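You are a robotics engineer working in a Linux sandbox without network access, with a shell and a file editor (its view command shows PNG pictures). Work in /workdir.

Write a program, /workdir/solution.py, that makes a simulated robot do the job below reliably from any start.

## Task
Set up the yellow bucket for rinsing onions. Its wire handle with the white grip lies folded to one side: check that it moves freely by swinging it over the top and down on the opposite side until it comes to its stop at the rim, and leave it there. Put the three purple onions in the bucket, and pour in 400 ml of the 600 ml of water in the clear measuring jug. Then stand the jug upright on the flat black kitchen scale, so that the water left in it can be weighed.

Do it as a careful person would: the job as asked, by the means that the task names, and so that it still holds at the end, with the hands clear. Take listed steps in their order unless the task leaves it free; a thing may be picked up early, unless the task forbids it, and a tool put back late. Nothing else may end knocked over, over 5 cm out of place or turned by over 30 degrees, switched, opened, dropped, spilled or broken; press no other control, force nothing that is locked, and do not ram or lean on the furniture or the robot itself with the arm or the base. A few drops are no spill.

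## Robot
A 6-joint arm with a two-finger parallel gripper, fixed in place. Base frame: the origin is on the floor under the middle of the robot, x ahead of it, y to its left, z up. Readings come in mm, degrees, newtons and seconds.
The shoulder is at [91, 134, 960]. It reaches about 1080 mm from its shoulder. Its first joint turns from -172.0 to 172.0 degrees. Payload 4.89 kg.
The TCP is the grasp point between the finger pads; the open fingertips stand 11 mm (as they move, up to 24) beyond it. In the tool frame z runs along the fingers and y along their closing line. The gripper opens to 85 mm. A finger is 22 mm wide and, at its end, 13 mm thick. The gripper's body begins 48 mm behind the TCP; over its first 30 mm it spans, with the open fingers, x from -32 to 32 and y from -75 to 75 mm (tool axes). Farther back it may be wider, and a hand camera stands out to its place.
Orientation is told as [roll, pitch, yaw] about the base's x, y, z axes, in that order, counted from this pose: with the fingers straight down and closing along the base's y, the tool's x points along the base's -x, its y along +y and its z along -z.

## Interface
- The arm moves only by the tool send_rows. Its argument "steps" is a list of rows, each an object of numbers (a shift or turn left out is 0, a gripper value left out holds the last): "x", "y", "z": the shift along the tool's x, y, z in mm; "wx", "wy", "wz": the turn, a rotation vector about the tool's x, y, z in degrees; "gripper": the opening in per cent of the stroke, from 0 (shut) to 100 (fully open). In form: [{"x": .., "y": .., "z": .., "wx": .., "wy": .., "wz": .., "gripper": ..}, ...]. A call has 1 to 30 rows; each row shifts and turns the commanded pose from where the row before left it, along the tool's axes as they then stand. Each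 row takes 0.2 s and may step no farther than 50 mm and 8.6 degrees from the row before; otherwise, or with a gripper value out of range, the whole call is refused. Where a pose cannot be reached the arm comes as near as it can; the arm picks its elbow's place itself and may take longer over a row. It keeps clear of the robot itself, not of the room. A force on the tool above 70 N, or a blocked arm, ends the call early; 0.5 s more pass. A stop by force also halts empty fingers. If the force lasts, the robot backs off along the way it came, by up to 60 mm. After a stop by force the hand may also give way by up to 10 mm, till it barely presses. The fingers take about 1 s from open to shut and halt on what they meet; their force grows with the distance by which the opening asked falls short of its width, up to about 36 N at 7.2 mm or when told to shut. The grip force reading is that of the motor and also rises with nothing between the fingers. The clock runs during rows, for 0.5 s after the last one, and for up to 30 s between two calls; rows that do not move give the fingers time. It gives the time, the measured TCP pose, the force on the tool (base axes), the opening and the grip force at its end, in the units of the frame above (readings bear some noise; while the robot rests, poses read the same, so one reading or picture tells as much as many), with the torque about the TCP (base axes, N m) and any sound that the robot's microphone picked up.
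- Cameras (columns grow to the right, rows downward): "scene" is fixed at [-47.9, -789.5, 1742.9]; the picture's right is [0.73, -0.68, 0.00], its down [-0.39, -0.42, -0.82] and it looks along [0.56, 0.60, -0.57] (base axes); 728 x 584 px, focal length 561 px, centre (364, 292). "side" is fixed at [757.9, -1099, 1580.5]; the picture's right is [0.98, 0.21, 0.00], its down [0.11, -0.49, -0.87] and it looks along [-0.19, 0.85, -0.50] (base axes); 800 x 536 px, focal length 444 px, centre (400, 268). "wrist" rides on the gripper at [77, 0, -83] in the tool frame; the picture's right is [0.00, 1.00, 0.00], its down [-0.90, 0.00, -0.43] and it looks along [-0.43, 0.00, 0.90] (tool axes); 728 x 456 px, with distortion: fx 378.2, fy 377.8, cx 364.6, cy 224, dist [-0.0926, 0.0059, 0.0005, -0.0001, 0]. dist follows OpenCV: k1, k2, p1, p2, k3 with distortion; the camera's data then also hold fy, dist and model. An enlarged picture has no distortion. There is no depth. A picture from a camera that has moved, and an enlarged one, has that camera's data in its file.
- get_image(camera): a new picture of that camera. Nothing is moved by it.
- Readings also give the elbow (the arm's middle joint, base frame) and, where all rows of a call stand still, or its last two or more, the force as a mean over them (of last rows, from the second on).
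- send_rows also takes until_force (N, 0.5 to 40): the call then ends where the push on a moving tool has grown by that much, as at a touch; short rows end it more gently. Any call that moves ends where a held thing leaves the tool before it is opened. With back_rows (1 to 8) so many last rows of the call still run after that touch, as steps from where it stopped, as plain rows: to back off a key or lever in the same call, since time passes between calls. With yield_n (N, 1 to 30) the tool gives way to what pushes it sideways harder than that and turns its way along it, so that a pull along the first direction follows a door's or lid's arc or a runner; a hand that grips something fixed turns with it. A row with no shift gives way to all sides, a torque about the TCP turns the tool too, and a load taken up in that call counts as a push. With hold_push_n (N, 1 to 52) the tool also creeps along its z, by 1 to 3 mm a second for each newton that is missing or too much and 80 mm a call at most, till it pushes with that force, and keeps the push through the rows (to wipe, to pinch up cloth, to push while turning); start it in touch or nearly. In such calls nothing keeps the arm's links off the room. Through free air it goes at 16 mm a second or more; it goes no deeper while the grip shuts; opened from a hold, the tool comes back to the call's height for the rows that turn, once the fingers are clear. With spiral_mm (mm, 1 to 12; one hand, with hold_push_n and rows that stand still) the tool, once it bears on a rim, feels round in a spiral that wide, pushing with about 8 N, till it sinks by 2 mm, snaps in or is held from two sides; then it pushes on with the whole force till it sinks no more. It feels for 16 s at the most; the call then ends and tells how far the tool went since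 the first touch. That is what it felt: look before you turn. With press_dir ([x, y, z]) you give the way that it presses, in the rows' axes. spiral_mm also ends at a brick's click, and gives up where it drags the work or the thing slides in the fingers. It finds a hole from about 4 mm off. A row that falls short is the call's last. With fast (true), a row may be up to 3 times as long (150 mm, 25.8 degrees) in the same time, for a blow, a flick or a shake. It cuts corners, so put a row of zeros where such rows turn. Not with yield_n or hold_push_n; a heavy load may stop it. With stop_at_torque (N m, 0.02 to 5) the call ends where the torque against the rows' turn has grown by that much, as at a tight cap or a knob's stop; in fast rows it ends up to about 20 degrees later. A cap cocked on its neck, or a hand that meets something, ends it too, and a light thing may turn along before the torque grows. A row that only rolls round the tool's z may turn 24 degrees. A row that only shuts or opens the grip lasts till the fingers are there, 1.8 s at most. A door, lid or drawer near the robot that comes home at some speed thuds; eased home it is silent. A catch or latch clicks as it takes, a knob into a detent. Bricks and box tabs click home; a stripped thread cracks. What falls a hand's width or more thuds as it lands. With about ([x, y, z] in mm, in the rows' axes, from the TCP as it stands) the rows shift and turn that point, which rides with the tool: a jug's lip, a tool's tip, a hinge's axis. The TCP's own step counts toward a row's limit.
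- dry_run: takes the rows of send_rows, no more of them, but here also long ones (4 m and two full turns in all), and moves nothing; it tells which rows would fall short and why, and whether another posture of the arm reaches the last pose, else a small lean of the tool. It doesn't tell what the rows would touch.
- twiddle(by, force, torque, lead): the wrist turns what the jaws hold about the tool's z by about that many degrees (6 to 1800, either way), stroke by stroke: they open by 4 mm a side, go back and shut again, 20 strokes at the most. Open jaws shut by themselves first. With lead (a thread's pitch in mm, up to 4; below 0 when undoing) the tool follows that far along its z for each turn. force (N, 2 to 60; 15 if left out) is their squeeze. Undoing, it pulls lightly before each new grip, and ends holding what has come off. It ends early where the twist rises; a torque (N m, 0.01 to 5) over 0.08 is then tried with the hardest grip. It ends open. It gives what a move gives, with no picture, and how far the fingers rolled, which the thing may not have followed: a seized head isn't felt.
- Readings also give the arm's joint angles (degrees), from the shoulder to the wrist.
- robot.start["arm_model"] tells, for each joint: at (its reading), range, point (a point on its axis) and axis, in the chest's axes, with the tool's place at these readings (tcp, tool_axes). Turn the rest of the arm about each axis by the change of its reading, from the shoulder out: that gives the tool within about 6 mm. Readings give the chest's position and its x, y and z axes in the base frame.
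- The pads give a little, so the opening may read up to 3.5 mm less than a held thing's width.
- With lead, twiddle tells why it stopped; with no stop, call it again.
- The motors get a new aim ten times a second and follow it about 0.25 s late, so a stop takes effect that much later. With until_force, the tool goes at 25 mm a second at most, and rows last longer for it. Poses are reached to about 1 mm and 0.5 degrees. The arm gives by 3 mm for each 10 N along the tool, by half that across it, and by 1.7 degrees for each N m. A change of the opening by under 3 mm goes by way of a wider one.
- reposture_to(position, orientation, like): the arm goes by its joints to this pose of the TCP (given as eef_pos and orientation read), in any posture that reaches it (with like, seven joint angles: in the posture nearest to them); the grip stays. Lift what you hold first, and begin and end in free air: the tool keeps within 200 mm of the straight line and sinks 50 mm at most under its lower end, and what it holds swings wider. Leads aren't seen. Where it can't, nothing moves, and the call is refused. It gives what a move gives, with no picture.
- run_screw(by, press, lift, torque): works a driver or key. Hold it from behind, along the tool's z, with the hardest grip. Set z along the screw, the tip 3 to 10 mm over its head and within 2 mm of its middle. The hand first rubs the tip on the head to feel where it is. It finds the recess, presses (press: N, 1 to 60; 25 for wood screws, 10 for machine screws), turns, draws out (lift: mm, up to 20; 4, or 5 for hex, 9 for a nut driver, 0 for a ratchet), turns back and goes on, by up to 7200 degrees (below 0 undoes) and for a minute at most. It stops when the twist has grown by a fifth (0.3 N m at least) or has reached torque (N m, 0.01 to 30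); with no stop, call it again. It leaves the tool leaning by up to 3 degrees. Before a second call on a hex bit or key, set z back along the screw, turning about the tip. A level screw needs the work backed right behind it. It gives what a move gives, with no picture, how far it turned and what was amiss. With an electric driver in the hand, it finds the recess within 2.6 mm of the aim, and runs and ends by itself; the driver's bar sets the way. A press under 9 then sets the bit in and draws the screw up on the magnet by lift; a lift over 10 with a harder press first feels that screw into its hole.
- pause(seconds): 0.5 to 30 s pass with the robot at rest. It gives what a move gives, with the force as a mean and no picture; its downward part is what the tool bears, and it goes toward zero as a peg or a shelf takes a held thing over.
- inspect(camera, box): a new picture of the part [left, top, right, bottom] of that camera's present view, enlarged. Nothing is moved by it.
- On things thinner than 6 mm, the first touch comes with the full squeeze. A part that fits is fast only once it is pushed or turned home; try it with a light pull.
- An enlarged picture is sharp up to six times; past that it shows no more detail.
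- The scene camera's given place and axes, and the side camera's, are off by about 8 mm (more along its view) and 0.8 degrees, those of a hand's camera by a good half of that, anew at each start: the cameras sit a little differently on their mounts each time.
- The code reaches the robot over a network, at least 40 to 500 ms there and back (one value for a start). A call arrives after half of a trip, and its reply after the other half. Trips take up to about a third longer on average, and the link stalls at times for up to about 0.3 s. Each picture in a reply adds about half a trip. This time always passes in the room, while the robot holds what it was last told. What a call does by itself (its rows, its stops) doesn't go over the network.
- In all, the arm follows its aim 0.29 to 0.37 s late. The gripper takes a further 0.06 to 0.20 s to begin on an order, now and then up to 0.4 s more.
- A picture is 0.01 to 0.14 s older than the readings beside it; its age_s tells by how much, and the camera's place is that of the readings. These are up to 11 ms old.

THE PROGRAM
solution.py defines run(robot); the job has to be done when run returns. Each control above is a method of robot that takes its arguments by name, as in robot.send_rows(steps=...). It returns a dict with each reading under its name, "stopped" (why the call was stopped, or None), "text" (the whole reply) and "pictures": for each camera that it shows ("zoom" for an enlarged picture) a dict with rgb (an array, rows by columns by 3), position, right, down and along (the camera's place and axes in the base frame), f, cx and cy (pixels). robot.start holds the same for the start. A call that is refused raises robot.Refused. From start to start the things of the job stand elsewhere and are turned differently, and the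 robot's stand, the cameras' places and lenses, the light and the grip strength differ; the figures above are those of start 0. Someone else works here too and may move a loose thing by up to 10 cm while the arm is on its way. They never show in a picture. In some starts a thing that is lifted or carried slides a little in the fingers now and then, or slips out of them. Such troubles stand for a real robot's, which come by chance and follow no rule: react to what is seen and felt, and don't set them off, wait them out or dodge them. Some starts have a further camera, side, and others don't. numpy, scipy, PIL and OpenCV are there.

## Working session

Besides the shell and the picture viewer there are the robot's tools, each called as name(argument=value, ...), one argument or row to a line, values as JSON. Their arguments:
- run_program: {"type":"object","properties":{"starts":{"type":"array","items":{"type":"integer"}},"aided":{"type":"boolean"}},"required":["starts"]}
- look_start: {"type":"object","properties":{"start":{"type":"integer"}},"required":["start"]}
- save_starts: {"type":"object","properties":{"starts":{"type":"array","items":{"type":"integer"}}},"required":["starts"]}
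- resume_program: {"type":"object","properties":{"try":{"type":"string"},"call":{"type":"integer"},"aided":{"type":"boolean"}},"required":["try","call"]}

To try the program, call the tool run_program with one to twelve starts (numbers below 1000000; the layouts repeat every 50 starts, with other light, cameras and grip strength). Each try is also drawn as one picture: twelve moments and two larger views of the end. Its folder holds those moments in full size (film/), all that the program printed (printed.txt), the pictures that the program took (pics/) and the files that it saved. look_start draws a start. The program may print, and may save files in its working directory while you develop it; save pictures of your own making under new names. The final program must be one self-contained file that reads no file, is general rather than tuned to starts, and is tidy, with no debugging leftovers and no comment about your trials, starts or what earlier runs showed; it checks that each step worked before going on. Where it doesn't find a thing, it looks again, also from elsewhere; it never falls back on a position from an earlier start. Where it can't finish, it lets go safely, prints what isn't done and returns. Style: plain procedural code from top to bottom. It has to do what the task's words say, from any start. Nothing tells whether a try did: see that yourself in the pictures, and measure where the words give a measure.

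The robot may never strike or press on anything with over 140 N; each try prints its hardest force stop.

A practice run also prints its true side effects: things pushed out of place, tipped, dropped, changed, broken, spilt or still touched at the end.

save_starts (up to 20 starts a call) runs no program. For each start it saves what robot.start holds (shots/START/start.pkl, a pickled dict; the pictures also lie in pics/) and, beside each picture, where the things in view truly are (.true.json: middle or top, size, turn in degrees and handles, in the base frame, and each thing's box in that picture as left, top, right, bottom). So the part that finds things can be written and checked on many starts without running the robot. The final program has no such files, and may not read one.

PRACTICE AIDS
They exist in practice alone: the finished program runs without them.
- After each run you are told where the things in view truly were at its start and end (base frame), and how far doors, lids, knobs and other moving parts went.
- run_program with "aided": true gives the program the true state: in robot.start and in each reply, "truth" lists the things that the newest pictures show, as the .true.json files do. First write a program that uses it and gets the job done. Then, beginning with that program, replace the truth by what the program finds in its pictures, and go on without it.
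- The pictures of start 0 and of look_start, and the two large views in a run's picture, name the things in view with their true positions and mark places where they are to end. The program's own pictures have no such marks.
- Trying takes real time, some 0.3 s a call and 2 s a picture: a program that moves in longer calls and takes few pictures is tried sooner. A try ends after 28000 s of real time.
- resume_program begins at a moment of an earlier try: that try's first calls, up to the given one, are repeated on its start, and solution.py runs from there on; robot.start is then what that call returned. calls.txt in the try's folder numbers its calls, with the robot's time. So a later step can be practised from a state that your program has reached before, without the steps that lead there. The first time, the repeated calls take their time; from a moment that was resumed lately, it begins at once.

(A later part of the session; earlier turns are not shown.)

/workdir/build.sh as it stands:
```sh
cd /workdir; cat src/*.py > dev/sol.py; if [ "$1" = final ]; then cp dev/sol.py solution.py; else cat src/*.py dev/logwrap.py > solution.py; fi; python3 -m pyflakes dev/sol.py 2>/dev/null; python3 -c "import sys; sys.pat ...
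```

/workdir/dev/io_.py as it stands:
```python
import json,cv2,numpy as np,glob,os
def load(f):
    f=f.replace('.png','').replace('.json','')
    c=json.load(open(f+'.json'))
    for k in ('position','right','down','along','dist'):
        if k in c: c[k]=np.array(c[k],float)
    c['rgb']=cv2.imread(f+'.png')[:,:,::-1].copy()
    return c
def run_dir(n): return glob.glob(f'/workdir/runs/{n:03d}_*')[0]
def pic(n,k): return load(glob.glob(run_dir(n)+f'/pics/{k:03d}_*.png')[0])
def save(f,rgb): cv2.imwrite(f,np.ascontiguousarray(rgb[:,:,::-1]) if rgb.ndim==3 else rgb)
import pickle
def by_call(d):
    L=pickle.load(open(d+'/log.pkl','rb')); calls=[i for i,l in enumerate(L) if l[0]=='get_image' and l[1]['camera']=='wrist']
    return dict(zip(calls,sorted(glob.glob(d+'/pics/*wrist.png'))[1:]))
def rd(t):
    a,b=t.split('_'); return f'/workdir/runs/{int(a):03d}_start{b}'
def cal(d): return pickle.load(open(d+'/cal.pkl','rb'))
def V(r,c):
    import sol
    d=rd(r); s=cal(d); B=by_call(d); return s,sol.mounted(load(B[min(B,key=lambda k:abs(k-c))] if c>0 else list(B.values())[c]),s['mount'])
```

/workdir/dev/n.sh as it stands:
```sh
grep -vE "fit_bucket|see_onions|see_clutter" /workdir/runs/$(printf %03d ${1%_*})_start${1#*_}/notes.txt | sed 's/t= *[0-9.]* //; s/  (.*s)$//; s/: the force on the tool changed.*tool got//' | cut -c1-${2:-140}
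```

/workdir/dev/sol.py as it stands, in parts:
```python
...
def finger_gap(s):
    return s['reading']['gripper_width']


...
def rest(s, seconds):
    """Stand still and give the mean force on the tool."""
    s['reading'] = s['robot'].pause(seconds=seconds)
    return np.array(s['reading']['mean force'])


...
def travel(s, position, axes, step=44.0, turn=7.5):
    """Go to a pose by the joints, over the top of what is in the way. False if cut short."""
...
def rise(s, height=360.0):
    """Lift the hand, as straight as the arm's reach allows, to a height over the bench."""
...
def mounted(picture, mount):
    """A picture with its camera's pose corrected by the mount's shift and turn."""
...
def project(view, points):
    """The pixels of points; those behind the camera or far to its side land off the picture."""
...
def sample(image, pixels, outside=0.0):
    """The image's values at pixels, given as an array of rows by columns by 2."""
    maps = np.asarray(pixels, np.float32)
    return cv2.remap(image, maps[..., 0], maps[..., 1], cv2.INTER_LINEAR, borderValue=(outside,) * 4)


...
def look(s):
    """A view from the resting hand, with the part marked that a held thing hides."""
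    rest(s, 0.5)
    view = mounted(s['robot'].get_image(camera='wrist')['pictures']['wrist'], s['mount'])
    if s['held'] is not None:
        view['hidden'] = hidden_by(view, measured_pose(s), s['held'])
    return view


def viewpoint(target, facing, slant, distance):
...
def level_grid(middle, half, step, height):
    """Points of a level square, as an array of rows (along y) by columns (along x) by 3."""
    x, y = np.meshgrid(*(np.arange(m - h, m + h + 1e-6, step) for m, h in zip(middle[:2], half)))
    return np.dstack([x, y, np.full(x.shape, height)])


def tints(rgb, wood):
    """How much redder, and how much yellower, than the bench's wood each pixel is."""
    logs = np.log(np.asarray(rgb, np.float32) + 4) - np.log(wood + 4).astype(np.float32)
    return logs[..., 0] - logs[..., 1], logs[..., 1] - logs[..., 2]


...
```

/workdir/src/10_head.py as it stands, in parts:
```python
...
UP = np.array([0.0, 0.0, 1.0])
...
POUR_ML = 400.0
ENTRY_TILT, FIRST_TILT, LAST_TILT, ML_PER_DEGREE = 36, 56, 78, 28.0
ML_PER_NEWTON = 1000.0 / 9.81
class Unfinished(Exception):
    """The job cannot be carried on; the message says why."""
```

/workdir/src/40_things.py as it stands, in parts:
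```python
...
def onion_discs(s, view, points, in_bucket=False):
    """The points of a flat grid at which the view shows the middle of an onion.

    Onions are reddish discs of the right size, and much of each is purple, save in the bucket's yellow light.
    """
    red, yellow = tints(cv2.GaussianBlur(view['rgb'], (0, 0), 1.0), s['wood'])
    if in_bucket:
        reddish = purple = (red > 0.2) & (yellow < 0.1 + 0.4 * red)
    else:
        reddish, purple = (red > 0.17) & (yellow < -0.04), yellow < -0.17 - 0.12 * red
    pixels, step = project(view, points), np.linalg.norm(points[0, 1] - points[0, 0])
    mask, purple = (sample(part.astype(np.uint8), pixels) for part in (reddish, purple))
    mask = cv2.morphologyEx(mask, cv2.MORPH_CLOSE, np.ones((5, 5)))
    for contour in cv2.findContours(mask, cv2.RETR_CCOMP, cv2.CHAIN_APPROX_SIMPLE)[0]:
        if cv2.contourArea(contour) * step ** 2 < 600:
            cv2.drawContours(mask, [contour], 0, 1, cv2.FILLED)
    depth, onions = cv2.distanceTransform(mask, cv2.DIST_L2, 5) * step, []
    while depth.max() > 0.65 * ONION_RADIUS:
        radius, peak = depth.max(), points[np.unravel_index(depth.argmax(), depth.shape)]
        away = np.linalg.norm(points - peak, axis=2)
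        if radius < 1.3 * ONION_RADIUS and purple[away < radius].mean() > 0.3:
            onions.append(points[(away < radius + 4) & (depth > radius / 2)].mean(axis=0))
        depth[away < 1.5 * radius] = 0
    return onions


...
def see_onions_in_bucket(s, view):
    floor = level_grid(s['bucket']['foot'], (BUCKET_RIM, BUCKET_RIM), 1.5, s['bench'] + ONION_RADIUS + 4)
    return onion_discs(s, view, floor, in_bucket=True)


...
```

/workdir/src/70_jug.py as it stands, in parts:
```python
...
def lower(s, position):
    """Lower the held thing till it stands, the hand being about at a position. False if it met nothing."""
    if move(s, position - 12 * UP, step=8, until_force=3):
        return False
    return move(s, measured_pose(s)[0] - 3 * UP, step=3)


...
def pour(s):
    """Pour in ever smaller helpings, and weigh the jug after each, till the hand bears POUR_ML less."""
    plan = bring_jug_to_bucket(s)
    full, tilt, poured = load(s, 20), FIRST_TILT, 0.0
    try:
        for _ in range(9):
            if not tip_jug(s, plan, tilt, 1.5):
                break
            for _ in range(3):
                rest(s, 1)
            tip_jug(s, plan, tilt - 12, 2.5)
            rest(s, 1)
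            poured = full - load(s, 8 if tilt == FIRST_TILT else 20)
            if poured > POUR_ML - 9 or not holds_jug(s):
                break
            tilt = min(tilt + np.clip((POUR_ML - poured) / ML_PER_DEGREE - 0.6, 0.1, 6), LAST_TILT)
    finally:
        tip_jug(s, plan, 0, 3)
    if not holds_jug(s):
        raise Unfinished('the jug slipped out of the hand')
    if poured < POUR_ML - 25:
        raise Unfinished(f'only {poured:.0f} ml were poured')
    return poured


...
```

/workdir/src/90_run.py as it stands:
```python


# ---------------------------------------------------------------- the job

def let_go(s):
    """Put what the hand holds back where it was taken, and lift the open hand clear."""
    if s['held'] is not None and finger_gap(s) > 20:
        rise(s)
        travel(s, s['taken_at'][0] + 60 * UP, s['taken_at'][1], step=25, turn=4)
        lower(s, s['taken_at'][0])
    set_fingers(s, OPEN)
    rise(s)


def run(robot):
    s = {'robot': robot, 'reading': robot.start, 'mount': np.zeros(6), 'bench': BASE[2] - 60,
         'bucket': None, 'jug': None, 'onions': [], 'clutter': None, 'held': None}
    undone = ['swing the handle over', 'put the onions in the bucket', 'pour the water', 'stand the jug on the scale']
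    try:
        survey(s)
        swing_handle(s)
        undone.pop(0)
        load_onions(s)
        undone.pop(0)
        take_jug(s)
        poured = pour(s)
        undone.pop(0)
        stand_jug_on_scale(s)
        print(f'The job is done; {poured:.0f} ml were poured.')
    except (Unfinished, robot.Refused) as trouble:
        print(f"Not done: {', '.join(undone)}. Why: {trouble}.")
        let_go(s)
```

View /workdir/m.png

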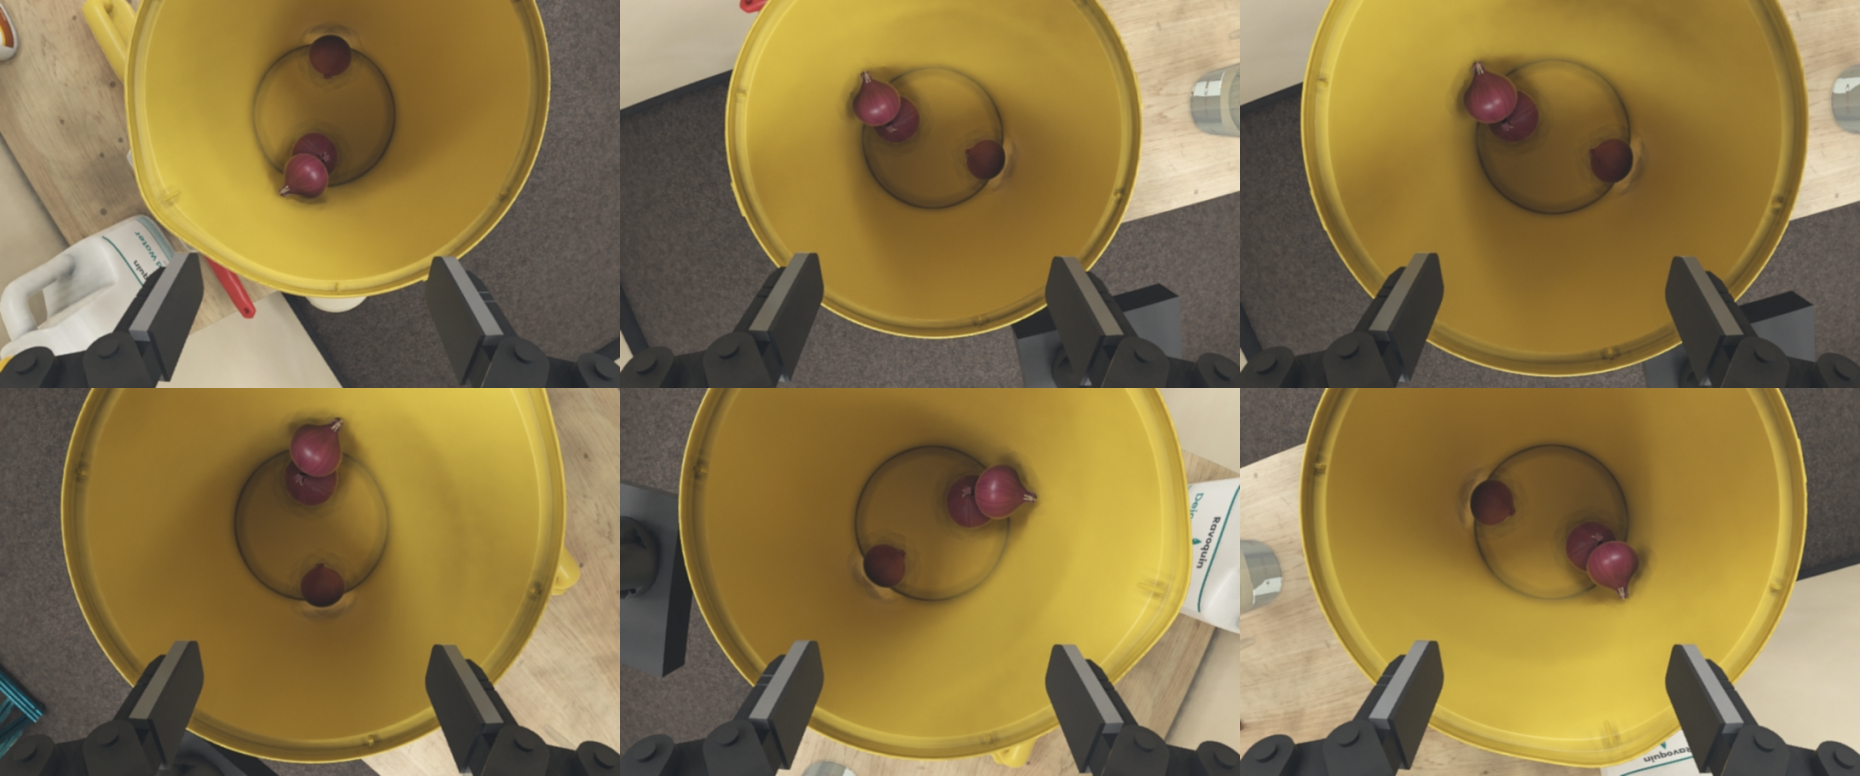

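```bash
cd /workdir; cat > dev/dbg_o2.py <<'E'
import sys; sys.path.insert(0,'dev')
import io_,sol as S,numpy as np,cv2,glob
s=io_.cal(io_.rd('28_62')); ims=[]
for f in sorted(glob.glob('runs/032_start62/pics/*wrist.png'))[1:6:2]:
    v=S.mounted(io_.load(f),s['mount']); s['bucket']={'foot':np.array([589.5,200,899.6])}
    pts=S.level_grid(s['bucket']['foot'],(138,138),0.75,934)
    rgb=S.sample(cv2.GaussianBlur(v['rgb'],(0,0),1.0),S.project(v,pts)); r,y=S.tints(rgb,s['wood'])
    for p in ((549,141),(626,244),(590,200),(570,230),(540,125),(520,200)):
        i,j=int((p[1]-62)/0.75),int((p[0]-451.5)/0.75); print(p,rgb[i,j],round(float(r[i,j]),2),round(float(y[i,j]),2),end=' | ')
    print()
    f=lambda a,lo,hi:cv2.applyColorMap(np.clip((a-lo)/(hi-lo)*255,0,255).astype(np.uint8),cv2.COLORMAP_JET)[...,::-1]
    ims.append(np.hstack([rgb,f(r,0,0.6),f(y,-0.3,0.9),f(r-0.5*y,-0.3,0.3)]))
io_.save('m.png',np.vstack(ims))
E
python3 dev/dbg_o2.py
```

```text
(549, 141) [77 49 43] 0.31 -0.09 | (626, 244) [66 44 46] 0.26 -0.25 | (590, 200) [110  83  40] 0.15 0.47 | (570, 230) [102  77  40] 0.15 0.4 | (540, 125) [58 41 40] 0.2 -0.19 | (520, 200) [111  82  39] 0.17 0.48 | 
(549, 141) [72 46 41] 0.3 -0.11 | (626, 244) [66 43 45] 0.28 -0.25 | (590, 200) [105  80  39] 0.14 0.46 | (570, 230) [96 72 38] 0.16 0.38 | (540, 125) [55 38 37] 0.22 -0.19 | (520, 200) [107  79  37] 0.17 0.49 | 
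(549, 141) [76 48 43] 0.31 -0.11 | (626, 244) [75 47 50] 0.32 -0.27 | (590, 200) [112  85  41] 0.15 0.47 | (570, 230) [104  78  40] 0.16 0.41 | (540, 125) [56 40 38] 0.19 -0.16 | (520, 200) [113  84  39] 0.17 0.5 | 
```

View /workdir/m.png

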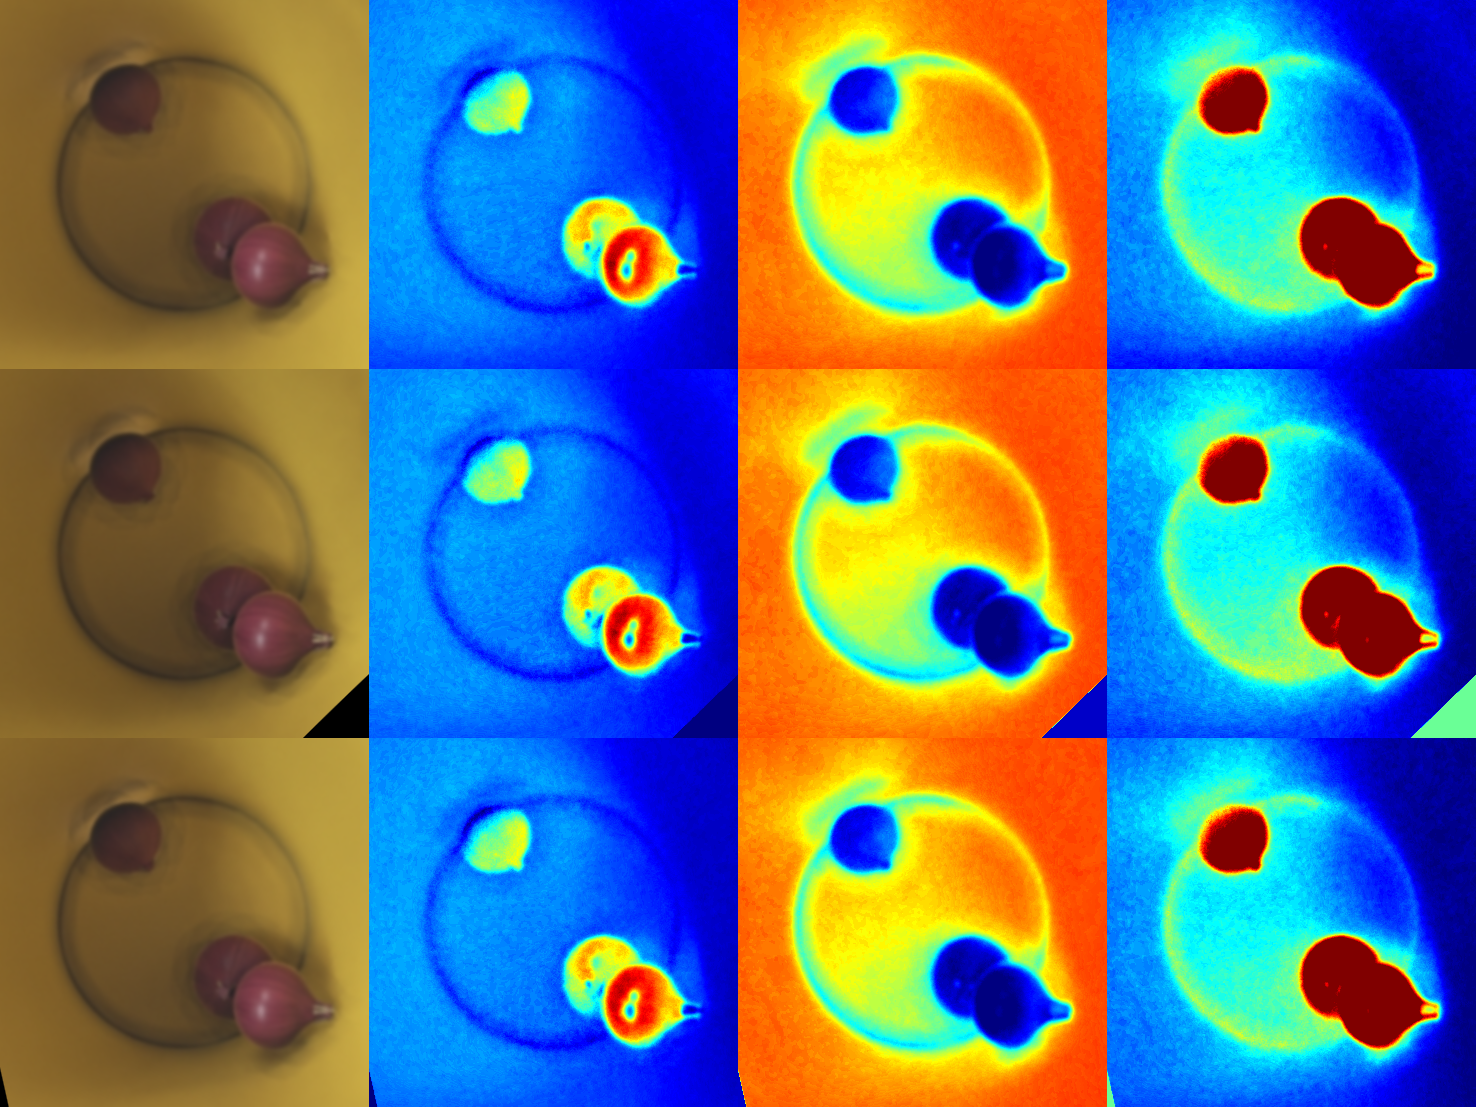

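```bash
cd /workdir; python3 - <<'E'
def sub(f,a,b):
    t=open('src/'+f).read(); assert t.count(a)==1,(f,a,t.count(a)); open('src/'+f,'w').write(t.replace(a,b))
sub('40_things.py','reddish = purple = (red > 0.2) & (yellow < 0.1 + 0.4 * red)','reddish = purple = (red > 0.1) & (red - yellow / 2 > 0.17)')
sub('40_things.py','depth[away < 1.5 * radius] = 0','depth[away < (1.2 if in_bucket else 1.5) * radius] = 0')
sub('70_jug.py','np.clip((POUR_ML - poured) / ML_PER_DEGREE - 0.6, 0.1, 6)','min((POUR_ML - poured) / ML_PER_DEGREE - 0.2, 7)')
sub('10_head.py','36, 56, 78, 28.0','36, 56, 78, 27.0')
sub('90_run.py','''    if s['held'] is not None and finger_gap(s) > 20:
        rise(s)
        travel(s, s['taken_at'][0] + 60 * UP, s['taken_at'][1], step=25, turn=4)
        lower(s, s['taken_at'][0])
''','''    rest(s, 0.5)
    if s['held'] is not None and finger_gap(s) > 20:
        position, axes = s['taken_at']
        rise(s)
        if not (travel(s, position + 60 * UP, axes, step=25, turn=4) and lower(s, position)) and finger_gap(s) > 20:
            raise Unfinished('what it holds would fall')
''')
sub('90_run.py','''        let_go(s)
''','''        try:
            let_go(s)
        except (Unfinished, robot.Refused) as trouble:
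            print(f'The hand could not let go. Why: {trouble}.')
''')
E
sh build.sh; python3 - <<'E'
import sys; sys.path.insert(0,'dev')
import io_,sol as S,numpy as np,glob
s=io_.cal(io_.rd('28_62'))
for f in sorted(glob.glob('runs/032_start62/pics/*wrist.png'))[:6]:
    v=S.mounted(io_.load(f),s['mount']); s['bucket']={'foot':np.array([589.5,200,899.6])}; print(np.round(S.see_onions_in_bucket(s,v))[:,:2].tolist())
E
```

```text
[[634.0, 247.0], [547.0, 139.0], [659.0, 266.0]]
[[634.0, 246.0], [659.0, 266.0], [547.0, 139.0]]
[[634.0, 246.0], [659.0, 266.0], [547.0, 139.0]]
[[635.0, 246.0], [661.0, 266.0], [547.0, 138.0]]
[[635.0, 246.0], [661.0, 266.0], [548.0, 139.0]]
[[635.0, 247.0], [661.0, 267.0], [548.0, 139.0]]
```

run_program(
  starts=[105,112,64,65,66,67,68,69],
)

```text
start 105: the program ran to its end; ended at 545 s after 180 calls; force stops 0; side effects: none; picture: runs/033_start105/film.png
truly, at the start (base frame, mm): bucket handle middle [645.0, 214.0, 1138.0], turned to -93.0 degrees (shut 93.0, open -93.0); red onion middle [460.0, -90.0, 932.0], turned -164.0 degrees; bucket middle [512.0, 217.0, 1032.0], turned -91.0 degrees; red onion middle [596.0, -157.0, 931.0], turned -69.0 degrees; red onion middle [674.0, -33.0, 926.0], turned 26.0 degrees; measuring jug middle [576.0, -311.0, 972.0], turned 167.0 degrees; kitchen scale pan top [562.0, -600.0, 918.0], turned -90.0 degrees
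truly, at the end (base frame, mm): bucket handle middle [442.0, 201.0, 1138.0], turned to 93.0 degrees (shut 93.0, open -93.0); red onion middle [577.0, 217.0, 936.0], turned -112.0 degrees; bucket middle [575.0, 202.0, 1032.0], turned -90.0 degrees; red onion middle [640.0, 230.0, 934.0], turned 178.0 degrees; red onion middle [537.0, 146.0, 931.0], turned 18.0 degrees; measuring jug middle [551.0, -584.0, 990.0], turned 136.0 degrees; kitchen scale pan top [562.0, -600.0, 918.0], turned -90.0 degrees; large sizing ring middle [760.0, -664.0, 949.0], turned 0.0 degrees; kitchen scale middle [544.0, -600.0, 909.0], turned -90.0 degrees; small sizing ring middle [605.0, -759.0, 936.0], turned 0.0 degrees; kitchen scale tare button middle [458.0, -655.0, 919.0], slid to -0.0 (shut 0.0, open 2.0); marker pen middle [774.0, -500.0, 909.0], turned -82.0 degrees; lid middle [924.0, -570.0, 996.0], turned -90.0 degrees; onion middle [766.0, -824.0, 941.0], turned 0.0 degrees; onion middle [832.0, -780.0, 944.0], turned 0.0 degrees; sample box middle [924.0, -570.0, 949.0], turned -90.0 degrees
truly, parts that move: bucket handle turns from 93 (shut) to -93 (open) degrees: -93 at the start, -93 to 93 on the way, 93 at the end; spray bottle trigger turns from 0 (shut) to 20 (open) degrees: -0 at the start, -0 to -0 on the way, -0 at the end; left packing bench drawer slides from 0 (shut) to 415 (open) mm: 0 at the start, 0 to 0 on the way, 0 at the end; kitchen scale tare button slides from 0 (shut) to 2 (open) mm: -0 at the start, -0 to -0 on the way, -0 at the end; right packing bench drawer slides from 0 (shut) to 415 (open) mm: 0 at the start, 0 to 0 on the way, 0 at the end
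The job is done; 396 ml were poured.

start 112: the program ran to its end; ended at 66 s after 33 calls; force stops 0; side effects: none; picture: runs/033_start112/film.png
truly, at the start (base frame, mm): bucket handle middle [700.0, 329.0, 1138.0], turned to -93.0 degrees (shut 93.0, open -93.0); red onion middle [488.0, -59.0, 932.0], turned -180.0 degrees; bucket middle [582.0, 268.0, 1032.0], turned -63.0 degrees; red onion middle [768.0, -261.0, 931.0], turned 163.0 degrees; red onion middle [803.0, -147.0, 926.0], turned 162.0 degrees; measuring jug middle [558.0, -240.0, 972.0], turned -11.0 degrees; kitchen scale pan top [562.0, -550.0, 918.0], turned -90.0 degrees
truly, at the end (base frame, mm): bucket handle middle [700.0, 329.0, 1138.0], turned to -93.0 degrees (shut 93.0, open -93.0); red onion middle [488.0, -59.0, 932.0], turned -180.0 degrees; bucket middle [582.0, 268.0, 1032.0], turned -63.0 degrees; red onion middle [768.0, -261.0, 931.0], turned 163.0 degrees; red onion middle [803.0, -147.0, 926.0], turned 162.0 degrees; measuring jug middle [558.0, -240.0, 972.0], turned -11.0 degrees; kitchen scale pan top [562.0, -550.0, 918.0], turned -90.0 degrees
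truly, parts that move: bucket handle turns from 93 (shut) to -93 (open) degrees: -93 at the start, -93 to -93 on the way, -93 at the end; spray bottle trigger turns from 0 (shut) to 20 (open) degrees: -0 at the start, -0 to -0 on the way, -0 at the end; kitchen scale tare button slides from 0 (shut) to 2 (open) mm: -0 at the start, -0 to -0 on the way, -0 at the end
Not done: swing the handle over, put the onions in the bucket, pour the water, stand the jug on the scale. Why: the bench could not be found.

start 64: the program ran to its end; ended at 477 s after 165 calls; force stops 0; side effects: none; picture: runs/033_start64/film.png
truly, at the start (base frame, mm): bucket handle middle [754.0, 209.0, 1138.0], turned to -93.0 degrees (shut 93.0, open -93.0); red onion middle [489.0, -142.0, 932.0], turned 89.0 degrees; bucket middle [621.0, 208.0, 1032.0], turned -90.0 degrees; red onion middle [535.0, 11.0, 931.0], turned 108.0 degrees; red onion middle [668.0, -177.0, 926.0], turned 25.0 degrees; measuring jug middle [673.0, -337.0, 972.0], turned -155.0 degrees; kitchen scale pan top [612.0, -550.0, 918.0], turned -90.0 degrees
truly, at the end (base frame, mm): bucket handle middle [486.0, 210.0, 1138.0], turned to 93.0 degrees (shut 93.0, open -93.0); red onion middle [616.0, 208.0, 936.0], turned 123.0 degrees; bucket middle [619.0, 210.0, 1032.0], turned -90.0 degrees; red onion middle [658.0, 260.0, 927.0], turned 114.0 degrees; red onion middle [689.0, 177.0, 930.0], turned 59.0 degrees; measuring jug middle [603.0, -536.0, 990.0], turned 135.0 degrees; kitchen scale pan top [612.0, -550.0, 918.0], turned -90.0 degrees; kitchen scale middle [594.0, -550.0, 909.0], turned -90.0 degrees; large sizing ring middle [810.0, -614.0, 949.0], turned 0.0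 degrees; small sizing ring middle [655.0, -709.0, 936.0], turned 0.0 degrees; kitchen scale tare button middle [508.0, -605.0, 919.0], slid to -0.0 (shut 0.0, open 2.0); marker pen middle [824.0, -450.0, 909.0], turned -82.0 degrees; lid middle [974.0, -520.0, 996.0], turned -90.0 degrees; onion middle [816.0, -774.0, 941.0], turned 0.0 degrees; onion middle [882.0, -730.0, 944.0], turned 0.0 degrees; sample box middle [974.0, -520.0, 949.0], turned -90.0 degrees
truly, parts that move: bucket handle turns from 93 (shut) to -93 (open) degrees: -93 at the start, -93 to 93 on the way, 93 at the end; spray bottle trigger turns from 0 (shut) to 20 (open) degrees: -0 at the start, -0 to -0 on the way, -0 at the end; kitchen scale tare button slides from 0 (shut) to 2 (open) mm: -0 at the start, -0 to -0 on the way, -0 at the end; left packing bench drawer slides from 0 (shut) to 415 (open) mm: 0 at the start, 0 to 0 on the way, 0 at the end; right packing bench drawer slides from 0 (shut) to 415 (open) mm: 0 at the start, 0 to 0 on the way, 0 at the end
The job is done; 392 ml were poured.

start 65: the program ran to its end; ended at 454 s after 165 calls; force stops 0; side effects: none; picture: runs/033_start65/film.png
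truly, at the start (base frame, mm): bucket handle middle [714.0, 265.0, 1138.0], turned to -93.0 degrees (shut 93.0, open -93.0); red onion middle [436.0, -179.0, 932.0], turned 44.0 degrees; bucket middle [581.0, 271.0, 1032.0], turned -92.0 degrees; red onion middle [532.0, -3.0, 931.0], turned 115.0 degrees; red onion middle [903.0, -61.0, 926.0], turned 69.0 degrees; measuring jug middle [601.0, -330.0, 972.0], turned 33.0 degrees; kitchen scale pan top [562.0, -550.0, 918.0], turned -90.0 degrees
truly, at the end (base frame, mm): bucket handle middle [450.0, 280.0, 1138.0], turned to 93.0 degrees (shut 93.0, open -93.0); red onion middle [588.0, 263.0, 936.0], turned 101.0 degrees; bucket middle [582.0, 273.0, 1032.0], turned -93.0 degrees; red onion middle [654.0, 264.0, 936.0], turned 155.0 degrees; red onion middle [631.0, 333.0, 930.0], turned 177.0 degrees; measuring jug middle [550.0, -535.0, 990.0], turned 135.0 degrees; kitchen scale pan top [562.0, -550.0, 918.0], turned -90.0 degrees; large sizing ring middle [760.0, -614.0, 949.0], turned 0.0 degrees; kitchen scale middle [544.0, -550.0, 909.0], turned -90.0 degrees; small sizing ring middle [605.0, -709.0, 936.0], turned 0.0 degrees; kitchen scale tare button middle [458.0, -605.0, 919.0], slid to -0.0 (shut 0.0, open 2.0); marker pen middle [774.0, -450.0, 909.0], turned -82.0 degrees; lid middle [924.0, -520.0, 996.0], turned -90.0 degrees; onion middle [766.0, -774.0, 941.0], turned 0.0 degrees; onion middle [832.0, -730.0, 944.0], turned 0.0 degrees; sample box middle [924.0, -520.0, 949.0], turned -90.0 degrees
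truly, parts that move: bucket handle turns from 93 (shut) to -93 (open) degrees: -93 at the start, -93 to 93 on the way, 93 at the end; spray bottle trigger turns from 0 (shut) to 20 (open) degrees: -0 at the start, -0 to -0 on the way, -0 at the end; kitchen scale tare button slides from 0 (shut) to 2 (open) mm: -0 at the start, -0 to -0 on the way, -0 at the end; left packing bench drawer slides from 0 (shut) to 415 (open) mm: 0 at the start, 0 to 0 on the way, 0 at the end; right packing bench drawer slides from 0 (shut) to 415 (open) mm: 0 at the start, 0 to 0 on the way, 0 at the end
The job is done; 392 ml were poured.

start 66: the program ran to its end; ended at 465 s after 160 calls; force stops 0; side effects: none; picture: runs/033_start66/film.png
truly, at the start (base frame, mm): bucket handle middle [719.0, 181.0, 1138.0], turned to -93.0 degrees (shut 93.0, open -93.0); red onion middle [562.0, -29.0, 932.0], turned 32.0 degrees; bucket middle [588.0, 202.0, 1032.0], turned -99.0 degrees; red onion middle [513.0, -149.0, 931.0], turned -114.0 degrees; red onion middle [664.0, -128.0, 926.0], turned 1.0 degrees; measuring jug middle [706.0, -280.0, 972.0], turned -82.0 degrees; kitchen scale pan top [612.0, -500.0, 918.0], turned -90.0 degrees
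truly, at the end (base frame, mm): bucket handle middle [456.0, 227.0, 1138.0], turned to 93.0 degrees (shut 93.0, open -93.0); red onion middle [587.0, 134.0, 935.0], turned 57.0 degrees; bucket middle [586.0, 204.0, 1032.0], turned -100.0 degrees; red onion middle [597.0, 199.0, 935.0], turned -65.0 degrees; red onion middle [644.0, 160.0, 931.0], turned 60.0 degrees; measuring jug middle [599.0, -489.0, 990.0], turned 139.0 degrees; kitchen scale pan top [612.0, -500.0, 918.0], turned -90.0 degrees; large sizing ring middle [810.0, -564.0, 949.0], turned 0.0 degrees; kitchen scale middle [594.0, -500.0, 909.0], turned -90.0 degrees; small sizing ring middle [655.0, -659.0, 936.0], turned 0.0 degrees; kitchen scale tare button middle [508.0, -555.0, 919.0], slid to -0.0 (shut 0.0, open 2.0); marker pen middle [824.0, -400.0, 909.0], turned -82.0 degrees; lid middle [974.0, -470.0, 996.0], turned -90.0 degrees; onion middle [816.0, -724.0, 941.0], turned 0.0 degrees; onion middle [882.0, -680.0, 944.0], turned 0.0 degrees; sample box middle [974.0, -470.0, 949.0], turned -90.0 degrees
truly, parts that move: bucket handle turns from 93 (shut) to -93 (open) degrees: -93 at the start, -93 to 93 on the way, 93 at the end; kitchen scale tare button slides from 0 (shut) to 2 (open) mm: -0 at the start, -0 to -0 on the way, -0 at the end; spray bottle trigger turns from 0 (shut) to 20 (open) degrees: -0 at the start, -0 to -0 on the way, -0 at the end; left packing bench drawer slides from 0 (shut) to 415 (open) mm: 0 at the start, 0 to 0 on the way, 0 at the end; right packing bench drawer slides from 0 (shut) to 415 (open) mm: 0 at the start, 0 to 0 on the way, 0 at the end
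The job is done; 392 ml were poured.

start 67: the program ran to its end; ended at 592 s after 238 calls; force stops 0; side effects: none; picture: runs/033_start67/film.png
truly, at the start (base frame, mm): bucket handle middle [719.0, 93.0, 1138.0], turned to -93.0 degrees (shut 93.0, open -93.0); red onion middle [610.0, -14.0, 932.0], turned -47.0 degrees; bucket middle [711.0, 225.0, 1032.0], turned -177.0 degrees; red onion middle [752.0, -35.0, 931.0], turned -92.0 degrees; red onion middle [764.0, -228.0, 926.0], turned -101.0 degrees; measuring jug middle [592.0, -234.0, 972.0], turned 25.0 degrees; kitchen scale pan top [662.0, -550.0, 918.0], turned -90.0 degrees
truly, at the end (base frame, mm): bucket handle middle [766.0, 320.0, 1138.0], turned to 93.0 degrees (shut 93.0, open -93.0); red onion middle [720.0, 214.0, 936.0], turned 71.0 degrees; bucket middle [761.0, 187.0, 1032.0], turned 178.0 degrees; red onion middle [816.0, 166.0, 926.0], turned 129.0 degrees; red onion middle [771.0, 135.0, 929.0], turned 151.0 degrees; measuring jug middle [649.0, -538.0, 990.0], turned 142.0 degrees; kitchen scale pan top [662.0, -550.0, 918.0], turned -90.0 degrees; kitchen scale middle [644.0, -550.0, 909.0], turned -90.0 degrees; large sizing ring middle [860.0, -614.0, 949.0], turned 0.0 degrees; small sizing ring middle [705.0, -709.0, 936.0], turned 0.0 degrees; kitchen scale tare button middle [558.0, -605.0, 919.0], slid to -0.0 (shut 0.0, open 2.0); marker pen middle [874.0, -450.0, 909.0], turned -82.0 degrees; lid middle [1024.0, -520.0, 996.0], turned -90.0 degrees; onion middle [866.0, -774.0, 941.0], turned 0.0 degrees; onion middle [932.0, -730.0, 944.0], turned 0.0 degrees; sample box middle [1024.0, -520.0, 949.0], turned -90.0 degrees
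truly, parts that move: bucket handle turns from 93 (shut) to -93 (open) degrees: -93 at the start, -93 to 93 on the way, 93 at the end; kitchen scale tare button slides from 0 (shut) to 2 (open) mm: -0 at the start, -0 to -0 on the way, -0 at the end; spray bottle trigger turns from 0 (shut) to 20 (open) degrees: -0 at the start, -0 to -0 on the way, -0 at the end
The job is done; 394 ml were poured.

start 68: the program ran to its end; ended at 457 s after 165 calls; force stops 0; side effects: none; picture: runs/033_start68/film.png
truly, at the start (base frame, mm): bucket handle middle [604.0, 448.0, 1138.0], turned to -93.0 degrees (shut 93.0, open -93.0); red onion middle [697.0, -18.0, 932.0], turned -125.0 degrees; bucket middle [634.0, 319.0, 1032.0], turned 13.0 degrees; red onion middle [680.0, 82.0, 931.0], turned -92.0 degrees; red onion middle [774.0, -126.0, 926.0], turned 138.0 degrees; measuring jug middle [657.0, -288.0, 972.0], turned 83.0 degrees; kitchen scale pan top [612.0, -500.0, 918.0], turned -90.0 degrees
truly, at the end (base frame, mm): bucket handle middle [670.0, 187.0, 1138.0], turned to 93.0 degrees (shut 93.0, open -93.0); red onion middle [710.0, 337.0, 930.0], turned -72.0 degrees; bucket middle [639.0, 316.0, 1032.0], turned 13.0 degrees; red onion middle [597.0, 322.0, 935.0], turned -67.0 degrees; red onion middle [649.0, 308.0, 932.0], turned -141.0 degrees; measuring jug middle [600.0, -485.0, 990.0], turned 137.0 degrees; kitchen scale pan top [612.0, -500.0, 918.0], turned -90.0 degrees; large sizing ring middle [810.0, -564.0, 949.0], turned 0.0 degrees; kitchen scale middle [594.0, -500.0, 909.0], turned -90.0 degrees; small sizing ring middle [655.0, -659.0, 936.0], turned 0.0 degrees; kitchen scale tare button middle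 [508.0, -555.0, 919.0], slid to -0.0 (shut 0.0, open 2.0); marker pen middle [824.0, -400.0, 909.0], turned -82.0 degrees; lid middle [974.0, -470.0, 996.0], turned -90.0 degrees; onion middle [816.0, -724.0, 941.0], turned 0.0 degrees; onion middle [882.0, -680.0, 944.0], turned 0.0 degrees; sample box middle [974.0, -470.0, 949.0], turned -90.0 degrees
truly, parts that move: bucket handle turns from 93 (shut) to -93 (open) degrees: -93 at the start, -93 to 93 on the way, 93 at the end; kitchen scale tare button slides from 0 (shut) to 2 (open) mm: -0 at the start, -0 to -0 on the way, -0 at the end; spray bottle trigger turns from 0 (shut) to 20 (open) degrees: -0 at the start, -0 to -0 on the way, -0 at the end; left packing bench drawer slides from 0 (shut) to 415 (open) mm: 0 at the start, 0 to 0 on the way, 0 at the end; right packing bench drawer slides from 0 (shut) to 415 (open) mm: 0 at the start, 0 to 0 on the way, 0 at the end
The job is done; 397 ml were poured.

start 69: the program ran to its end; ended at 482 s after 168 calls; force stops 0; side effects: none; picture: runs/033_start69/film.png
truly, at the start (base frame, mm): bucket handle middle [585.0, 18.0, 1138.0], turned to -93.0 degrees (shut 93.0, open -93.0); red onion middle [572.0, -209.0, 932.0], turned 150.0 degrees; bucket middle [561.0, 148.0, 1032.0], turned -170.0 degrees; red onion middle [701.0, -186.0, 931.0], turned -171.0 degrees; red onion middle [766.0, -342.0, 926.0], turned 65.0 degrees; measuring jug middle [520.0, -367.0, 972.0], turned 76.0 degrees; kitchen scale pan top [612.0, -600.0, 918.0], turned -90.0 degrees
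truly, at the end (base frame, mm): bucket handle middle [541.0, 281.0, 1138.0], turned to 93.0 degrees (shut 93.0, open -93.0); red onion middle [536.0, 107.0, 936.0], turned 171.0 degrees; bucket middle [563.0, 150.0, 1032.0], turned -170.0 degrees; red onion middle [640.0, 165.0, 929.0], turned 46.0 degrees; red onion middle [513.0, 163.0, 931.0], turned -24.0 degrees; measuring jug middle [600.0, -581.0, 990.0], turned 128.0 degrees; kitchen scale pan top [612.0, -600.0, 918.0], turned -90.0 degrees; kitchen scale middle [594.0, -600.0, 909.0], turned -90.0 degrees; large sizing ring middle [810.0, -664.0, 949.0], turned 0.0 degrees; small sizing ring middle [655.0, -759.0, 936.0], turned 0.0 degrees; kitchen scale tare button middle [508.0, -655.0, 919.0], slid to -0.0 (shut 0.0, open 2.0); marker pen middle [824.0, -500.0, 909.0], turned -82.0 degrees; lid middle [974.0, -570.0, 996.0], turned -90.0 degrees; onion middle [816.0, -824.0, 941.0], turned 0.0 degrees; onion middle [882.0, -780.0, 944.0], turned 0.0 degrees; sample box middle [974.0, -570.0, 949.0], turned -90.0 degrees
truly, parts that move: bucket handle turns from 93 (shut) to -93 (open) degrees: -93 at the start, -93 to 93 on the way, 93 at the end; spray bottle trigger turns from 0 (shut) to 20 (open) degrees: -0 at the start, -0 to -0 on the way, -0 at the end; left packing bench drawer slides from 0 (shut) to 415 (open) mm: 0 at the start, 0 to 0 on the way, 0 at the end; kitchen scale tare button slides from 0 (shut) to 2 (open) mm: -0 at the start, -0 to -0 on the way, -0 at the end
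The job is done; 396 ml were poured.
```

```bash
cd /workdir; cat > dev/ends.py <<'E'
import sys,glob; sys.path.insert(0,'/workdir'); sys.path.insert(0,'/workdir/dev')
import cv2,numpy as np
ims=[]
for d in sorted(glob.glob('/workdir/runs/%03d_*'%int(sys.argv[1]))):
    im=cv2.imread(sorted(glob.glob(d+'/pics/*wrist.png'))[-1])[0:330,130:600].copy()
    cv2.putText(im,d.split('start')[1],(5,25),0,0.9,(0,0,255),2); ims.append(im)
while len(ims)%4: ims.append(ims[0]*0)
cv2.imwrite('/workdir/m.png',np.vstack([np.hstack(ims[i:i+4]) for i in range(0,len(ims),4)]))
E
python3 dev/ends.py 33; for r in 105 64 65 66 67 68 69; do echo $r $(grep " load " runs/033_start$r/notes.txt | sed 's/.*-> //; s/ .*//') maxwall $(grep SLOW runs/033_start$r/notes.txt | awk '{print $NF}' | sort -n | tail -1); done; sh dev/n.sh 33_67 | grep -v SLOW; sh dev/n.sh 33_112
```

```text
105 746.2 758.4 504.6 397.6 362.9 maxwall 59s
64 754.3 759.4 549.4 399.6 367.0 maxwall 67s
65 756.4 765.5 563.7 405.7 373.1 maxwall 58s
66 754.3 764.5 556.6 400.6 372.1 maxwall 57s
67 -358.8 757.4 756.4 502.5 398.6 361.9 maxwall 52s
68 761.5 759.4 561.7 401.6 362.9 maxwall 72s
69 748.2 759.4 560.7 394.5 375.1 363.9 maxwall 63s
  15 calibrate -> True
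  15 see_bucket -> [[709.2, 222.9, 899.1],273.8]
  15 see_scale -> [[663.0, -548.0, 918.1],[-1.0, -0.0, -0.0]]
  15 see_jug -> [578.5, -242.0, 899.1]
  15 survey -> None
  18 bucket_in_place -> True
  18 see_grip -> True
  18 find_grip -> 0
  18 plan_swing -> {spot:-30,roll:-1,sway:0}
  21 bucket_in_place -> True
  25 bucket_in_place -> False
  25 carry_handle_over -> False
  29 see_bucket -> [[754.7, 182.1, 899.1],267.4]
  32 see_bucket -> [[754.8, 180.4, 899.1],None]
  32 see_bucket -> [[754.7, 181.4, 899.1],269.1]
  32 find_bucket -> None
  35 bucket_in_place -> True
  35 see_grip -> False
  35 see_bare_wall -> False
  38 bucket_in_place -> True
  38 see_grip -> True
  38 find_grip -> 0
  38 plan_swing -> {spot:-30,roll:-1,sway:0}
  41 bucket_in_place -> True
  45 bucket_in_place -> True
  53 bucket_in_place -> True
  57 carry_handle_over -> True
  60 bucket_in_place -> True
  60 see_grip -> False
  60 see_bare_wall -> False
  63 bucket_in_place -> True
  63 see_grip -> True
  63 find_grip -> 0
  63 plan_swing -> {spot:-30,roll:-1,sway:0}
  66 bucket_in_place -> True
  70 bucket_in_place -> True
  78 bucket_in_place -> True
  82 carry_handle_over -> True
  85 bucket_in_place -> True
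  85 see_grip -> True
  85 find_grip -> 180
  88 see_onion_at -> [607.5, -15.1, 929.1]
  88 onion_in_place -> True
  91 see_onion_at -> [606.0, -15.2, 929.1]
  91 onion_in_place -> True
  94 see_onion_at -> [605.3, -15.5, 929.1]
  94 onion_in_place -> True
  96 take_onion -> True
  96 plan_release -> [[732.4, 208.7, 974.1],arr]
  99 bucket_in_place -> True
 102 lay_onion_in_bucket -> True
 105 see_onion_at -> [753.5, -38.2, 929.1]
 105 onion_in_place -> True
 108 see_onion_at -> [754.8, -39.0, 929.1]
 108 onion_in_place -> True
 111 see_onion_at -> None
 111 onion_in_place -> False
 111 take_onion -> False
 116 see_onion_at -> [749.5, -38.4, 929.1]
 116 onion_in_place -> True
 119 see_onion_at -> [748.7, -39.7, 929.1]
 119 onion_in_place -> True
 122 see_onion_at -> [748.3, -40.8, 929.1]
 122 onion_in_place -> True
 124 take_onion -> True
 124 plan_release -> [[734.9, 208.3, 974.1],arr]
 127 bucket_in_place -> True
 128 STOP stopped in row 14 at [733.4, 209.2, 992.0] gap 57.2
 130 lay_onion_in_bucket -> True
 133 see_onion_at -> [763.7, -230.2, 929.1]
 133 onion_in_place -> True
 136 see_onion_at -> [764.9, -231.0, 929.1]
 136 onion_in_place -> True
 139 see_onion_at -> [766.0, -232.3, 929.1]
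 139 onion_in_place -> True
 141 take_onion -> True
 141 plan_release -> [[728.6, 197.8, 974.1],arr]
 144 bucket_in_place -> True
 145 STOP stopped in row 14 at [728.8, 196.7, 989.6] gap 56.5
 147 lay_onion_in_bucket -> True
 150 see_bucket -> [[761.5, 185.9, 899.1],267.7]
 150 count_onions_in_bucket -> 3
 153 see_jug -> [578.5, -240.5, 899.1]
 156 see_jug -> [578.5, -242.0, 899.1]
 159 see_jug -> [578.5, -240.5, 899.1]
 159 best_bearing -> 25.5
 159 find_jug -> None
 159 plan_pour -> {aim:[713.5, 170.5, 899.1],pull:[-232.0, -61.5, -0.0],spout:-180,hold:{lean:0,roll:90,hover:120}}
 159 plan_hold -> {lean:0,roll:90,hover:120}
 162 see_jug -> [579.0, -240.0, 899.1]
 162 jug_in_place -> True
 165 see_jug -> [577.5, -241.5, 899.1]
 165 jug_in_place -> True
 169 load -> -358.8
 170 STOP stopped in row 2 at [651.8, -207.5, 1042.2] gap 46.8
 171 lower -> True
 177 see_jug -> [580.0, -240.5, 899.1]
 180 see_jug -> [580.0, -242.0, 899.1]
 183 see_jug -> [580.0, -240.5, 899.1]
 183 best_bearing -> 22.3
 183 find_jug -> None
 183 plan_pour -> {aim:[713.5, 170.5, 899.1],pull:[-232.0, -61.5, -0.0],spout:-180,hold:{lean:0,roll:90,hover:120}}
 183 plan_hold -> {lean:0,roll:90,hover:120}
 186 see_jug -> [580.5, -241.5, 899.1]
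 186 jug_in_place -> True
 189 see_jug -> [580.5, -241.5, 899.1]
 189 jug_in_place -> True
 193 load -> 757.4
 194 take_jug -> None
 194 plan_pour -> {aim:[713.5, 170.5, 899.1],pull:[-232.0, -61.5, -0.0],spout:-180,hold:{lean:0,roll:90,hover:120}}
 195 carry_jug -> None
 197 see_bucket -> [[759.1, 186.1, 899.1],268.3]
 197 sight_past_jug -> [[759.1, 186.1, 899.1],268.3]
 198 carry_jug -> None
 198 bring_jug_to_bucket -> {aim:[713.5, 170.5, 899.1],pull:[-232.0, -61.5, -0.0],spout:-180,hold:{lean:0,roll:90,hover:120}}
 199 load -> 756.4
 208 load -> 502.5
 216 load -> 398.6
 224 load -> 361.9
 228 carry_jug -> None
 230 see_scale_in_place -> True
 232 STOP stopped in row 5 at [605.3, -495.1, 1058.4] gap 47.3
 233 lower -> True
 238 see_jug_on_pan -> True
  15 calibrate -> False
  31 calibrate -> False
```

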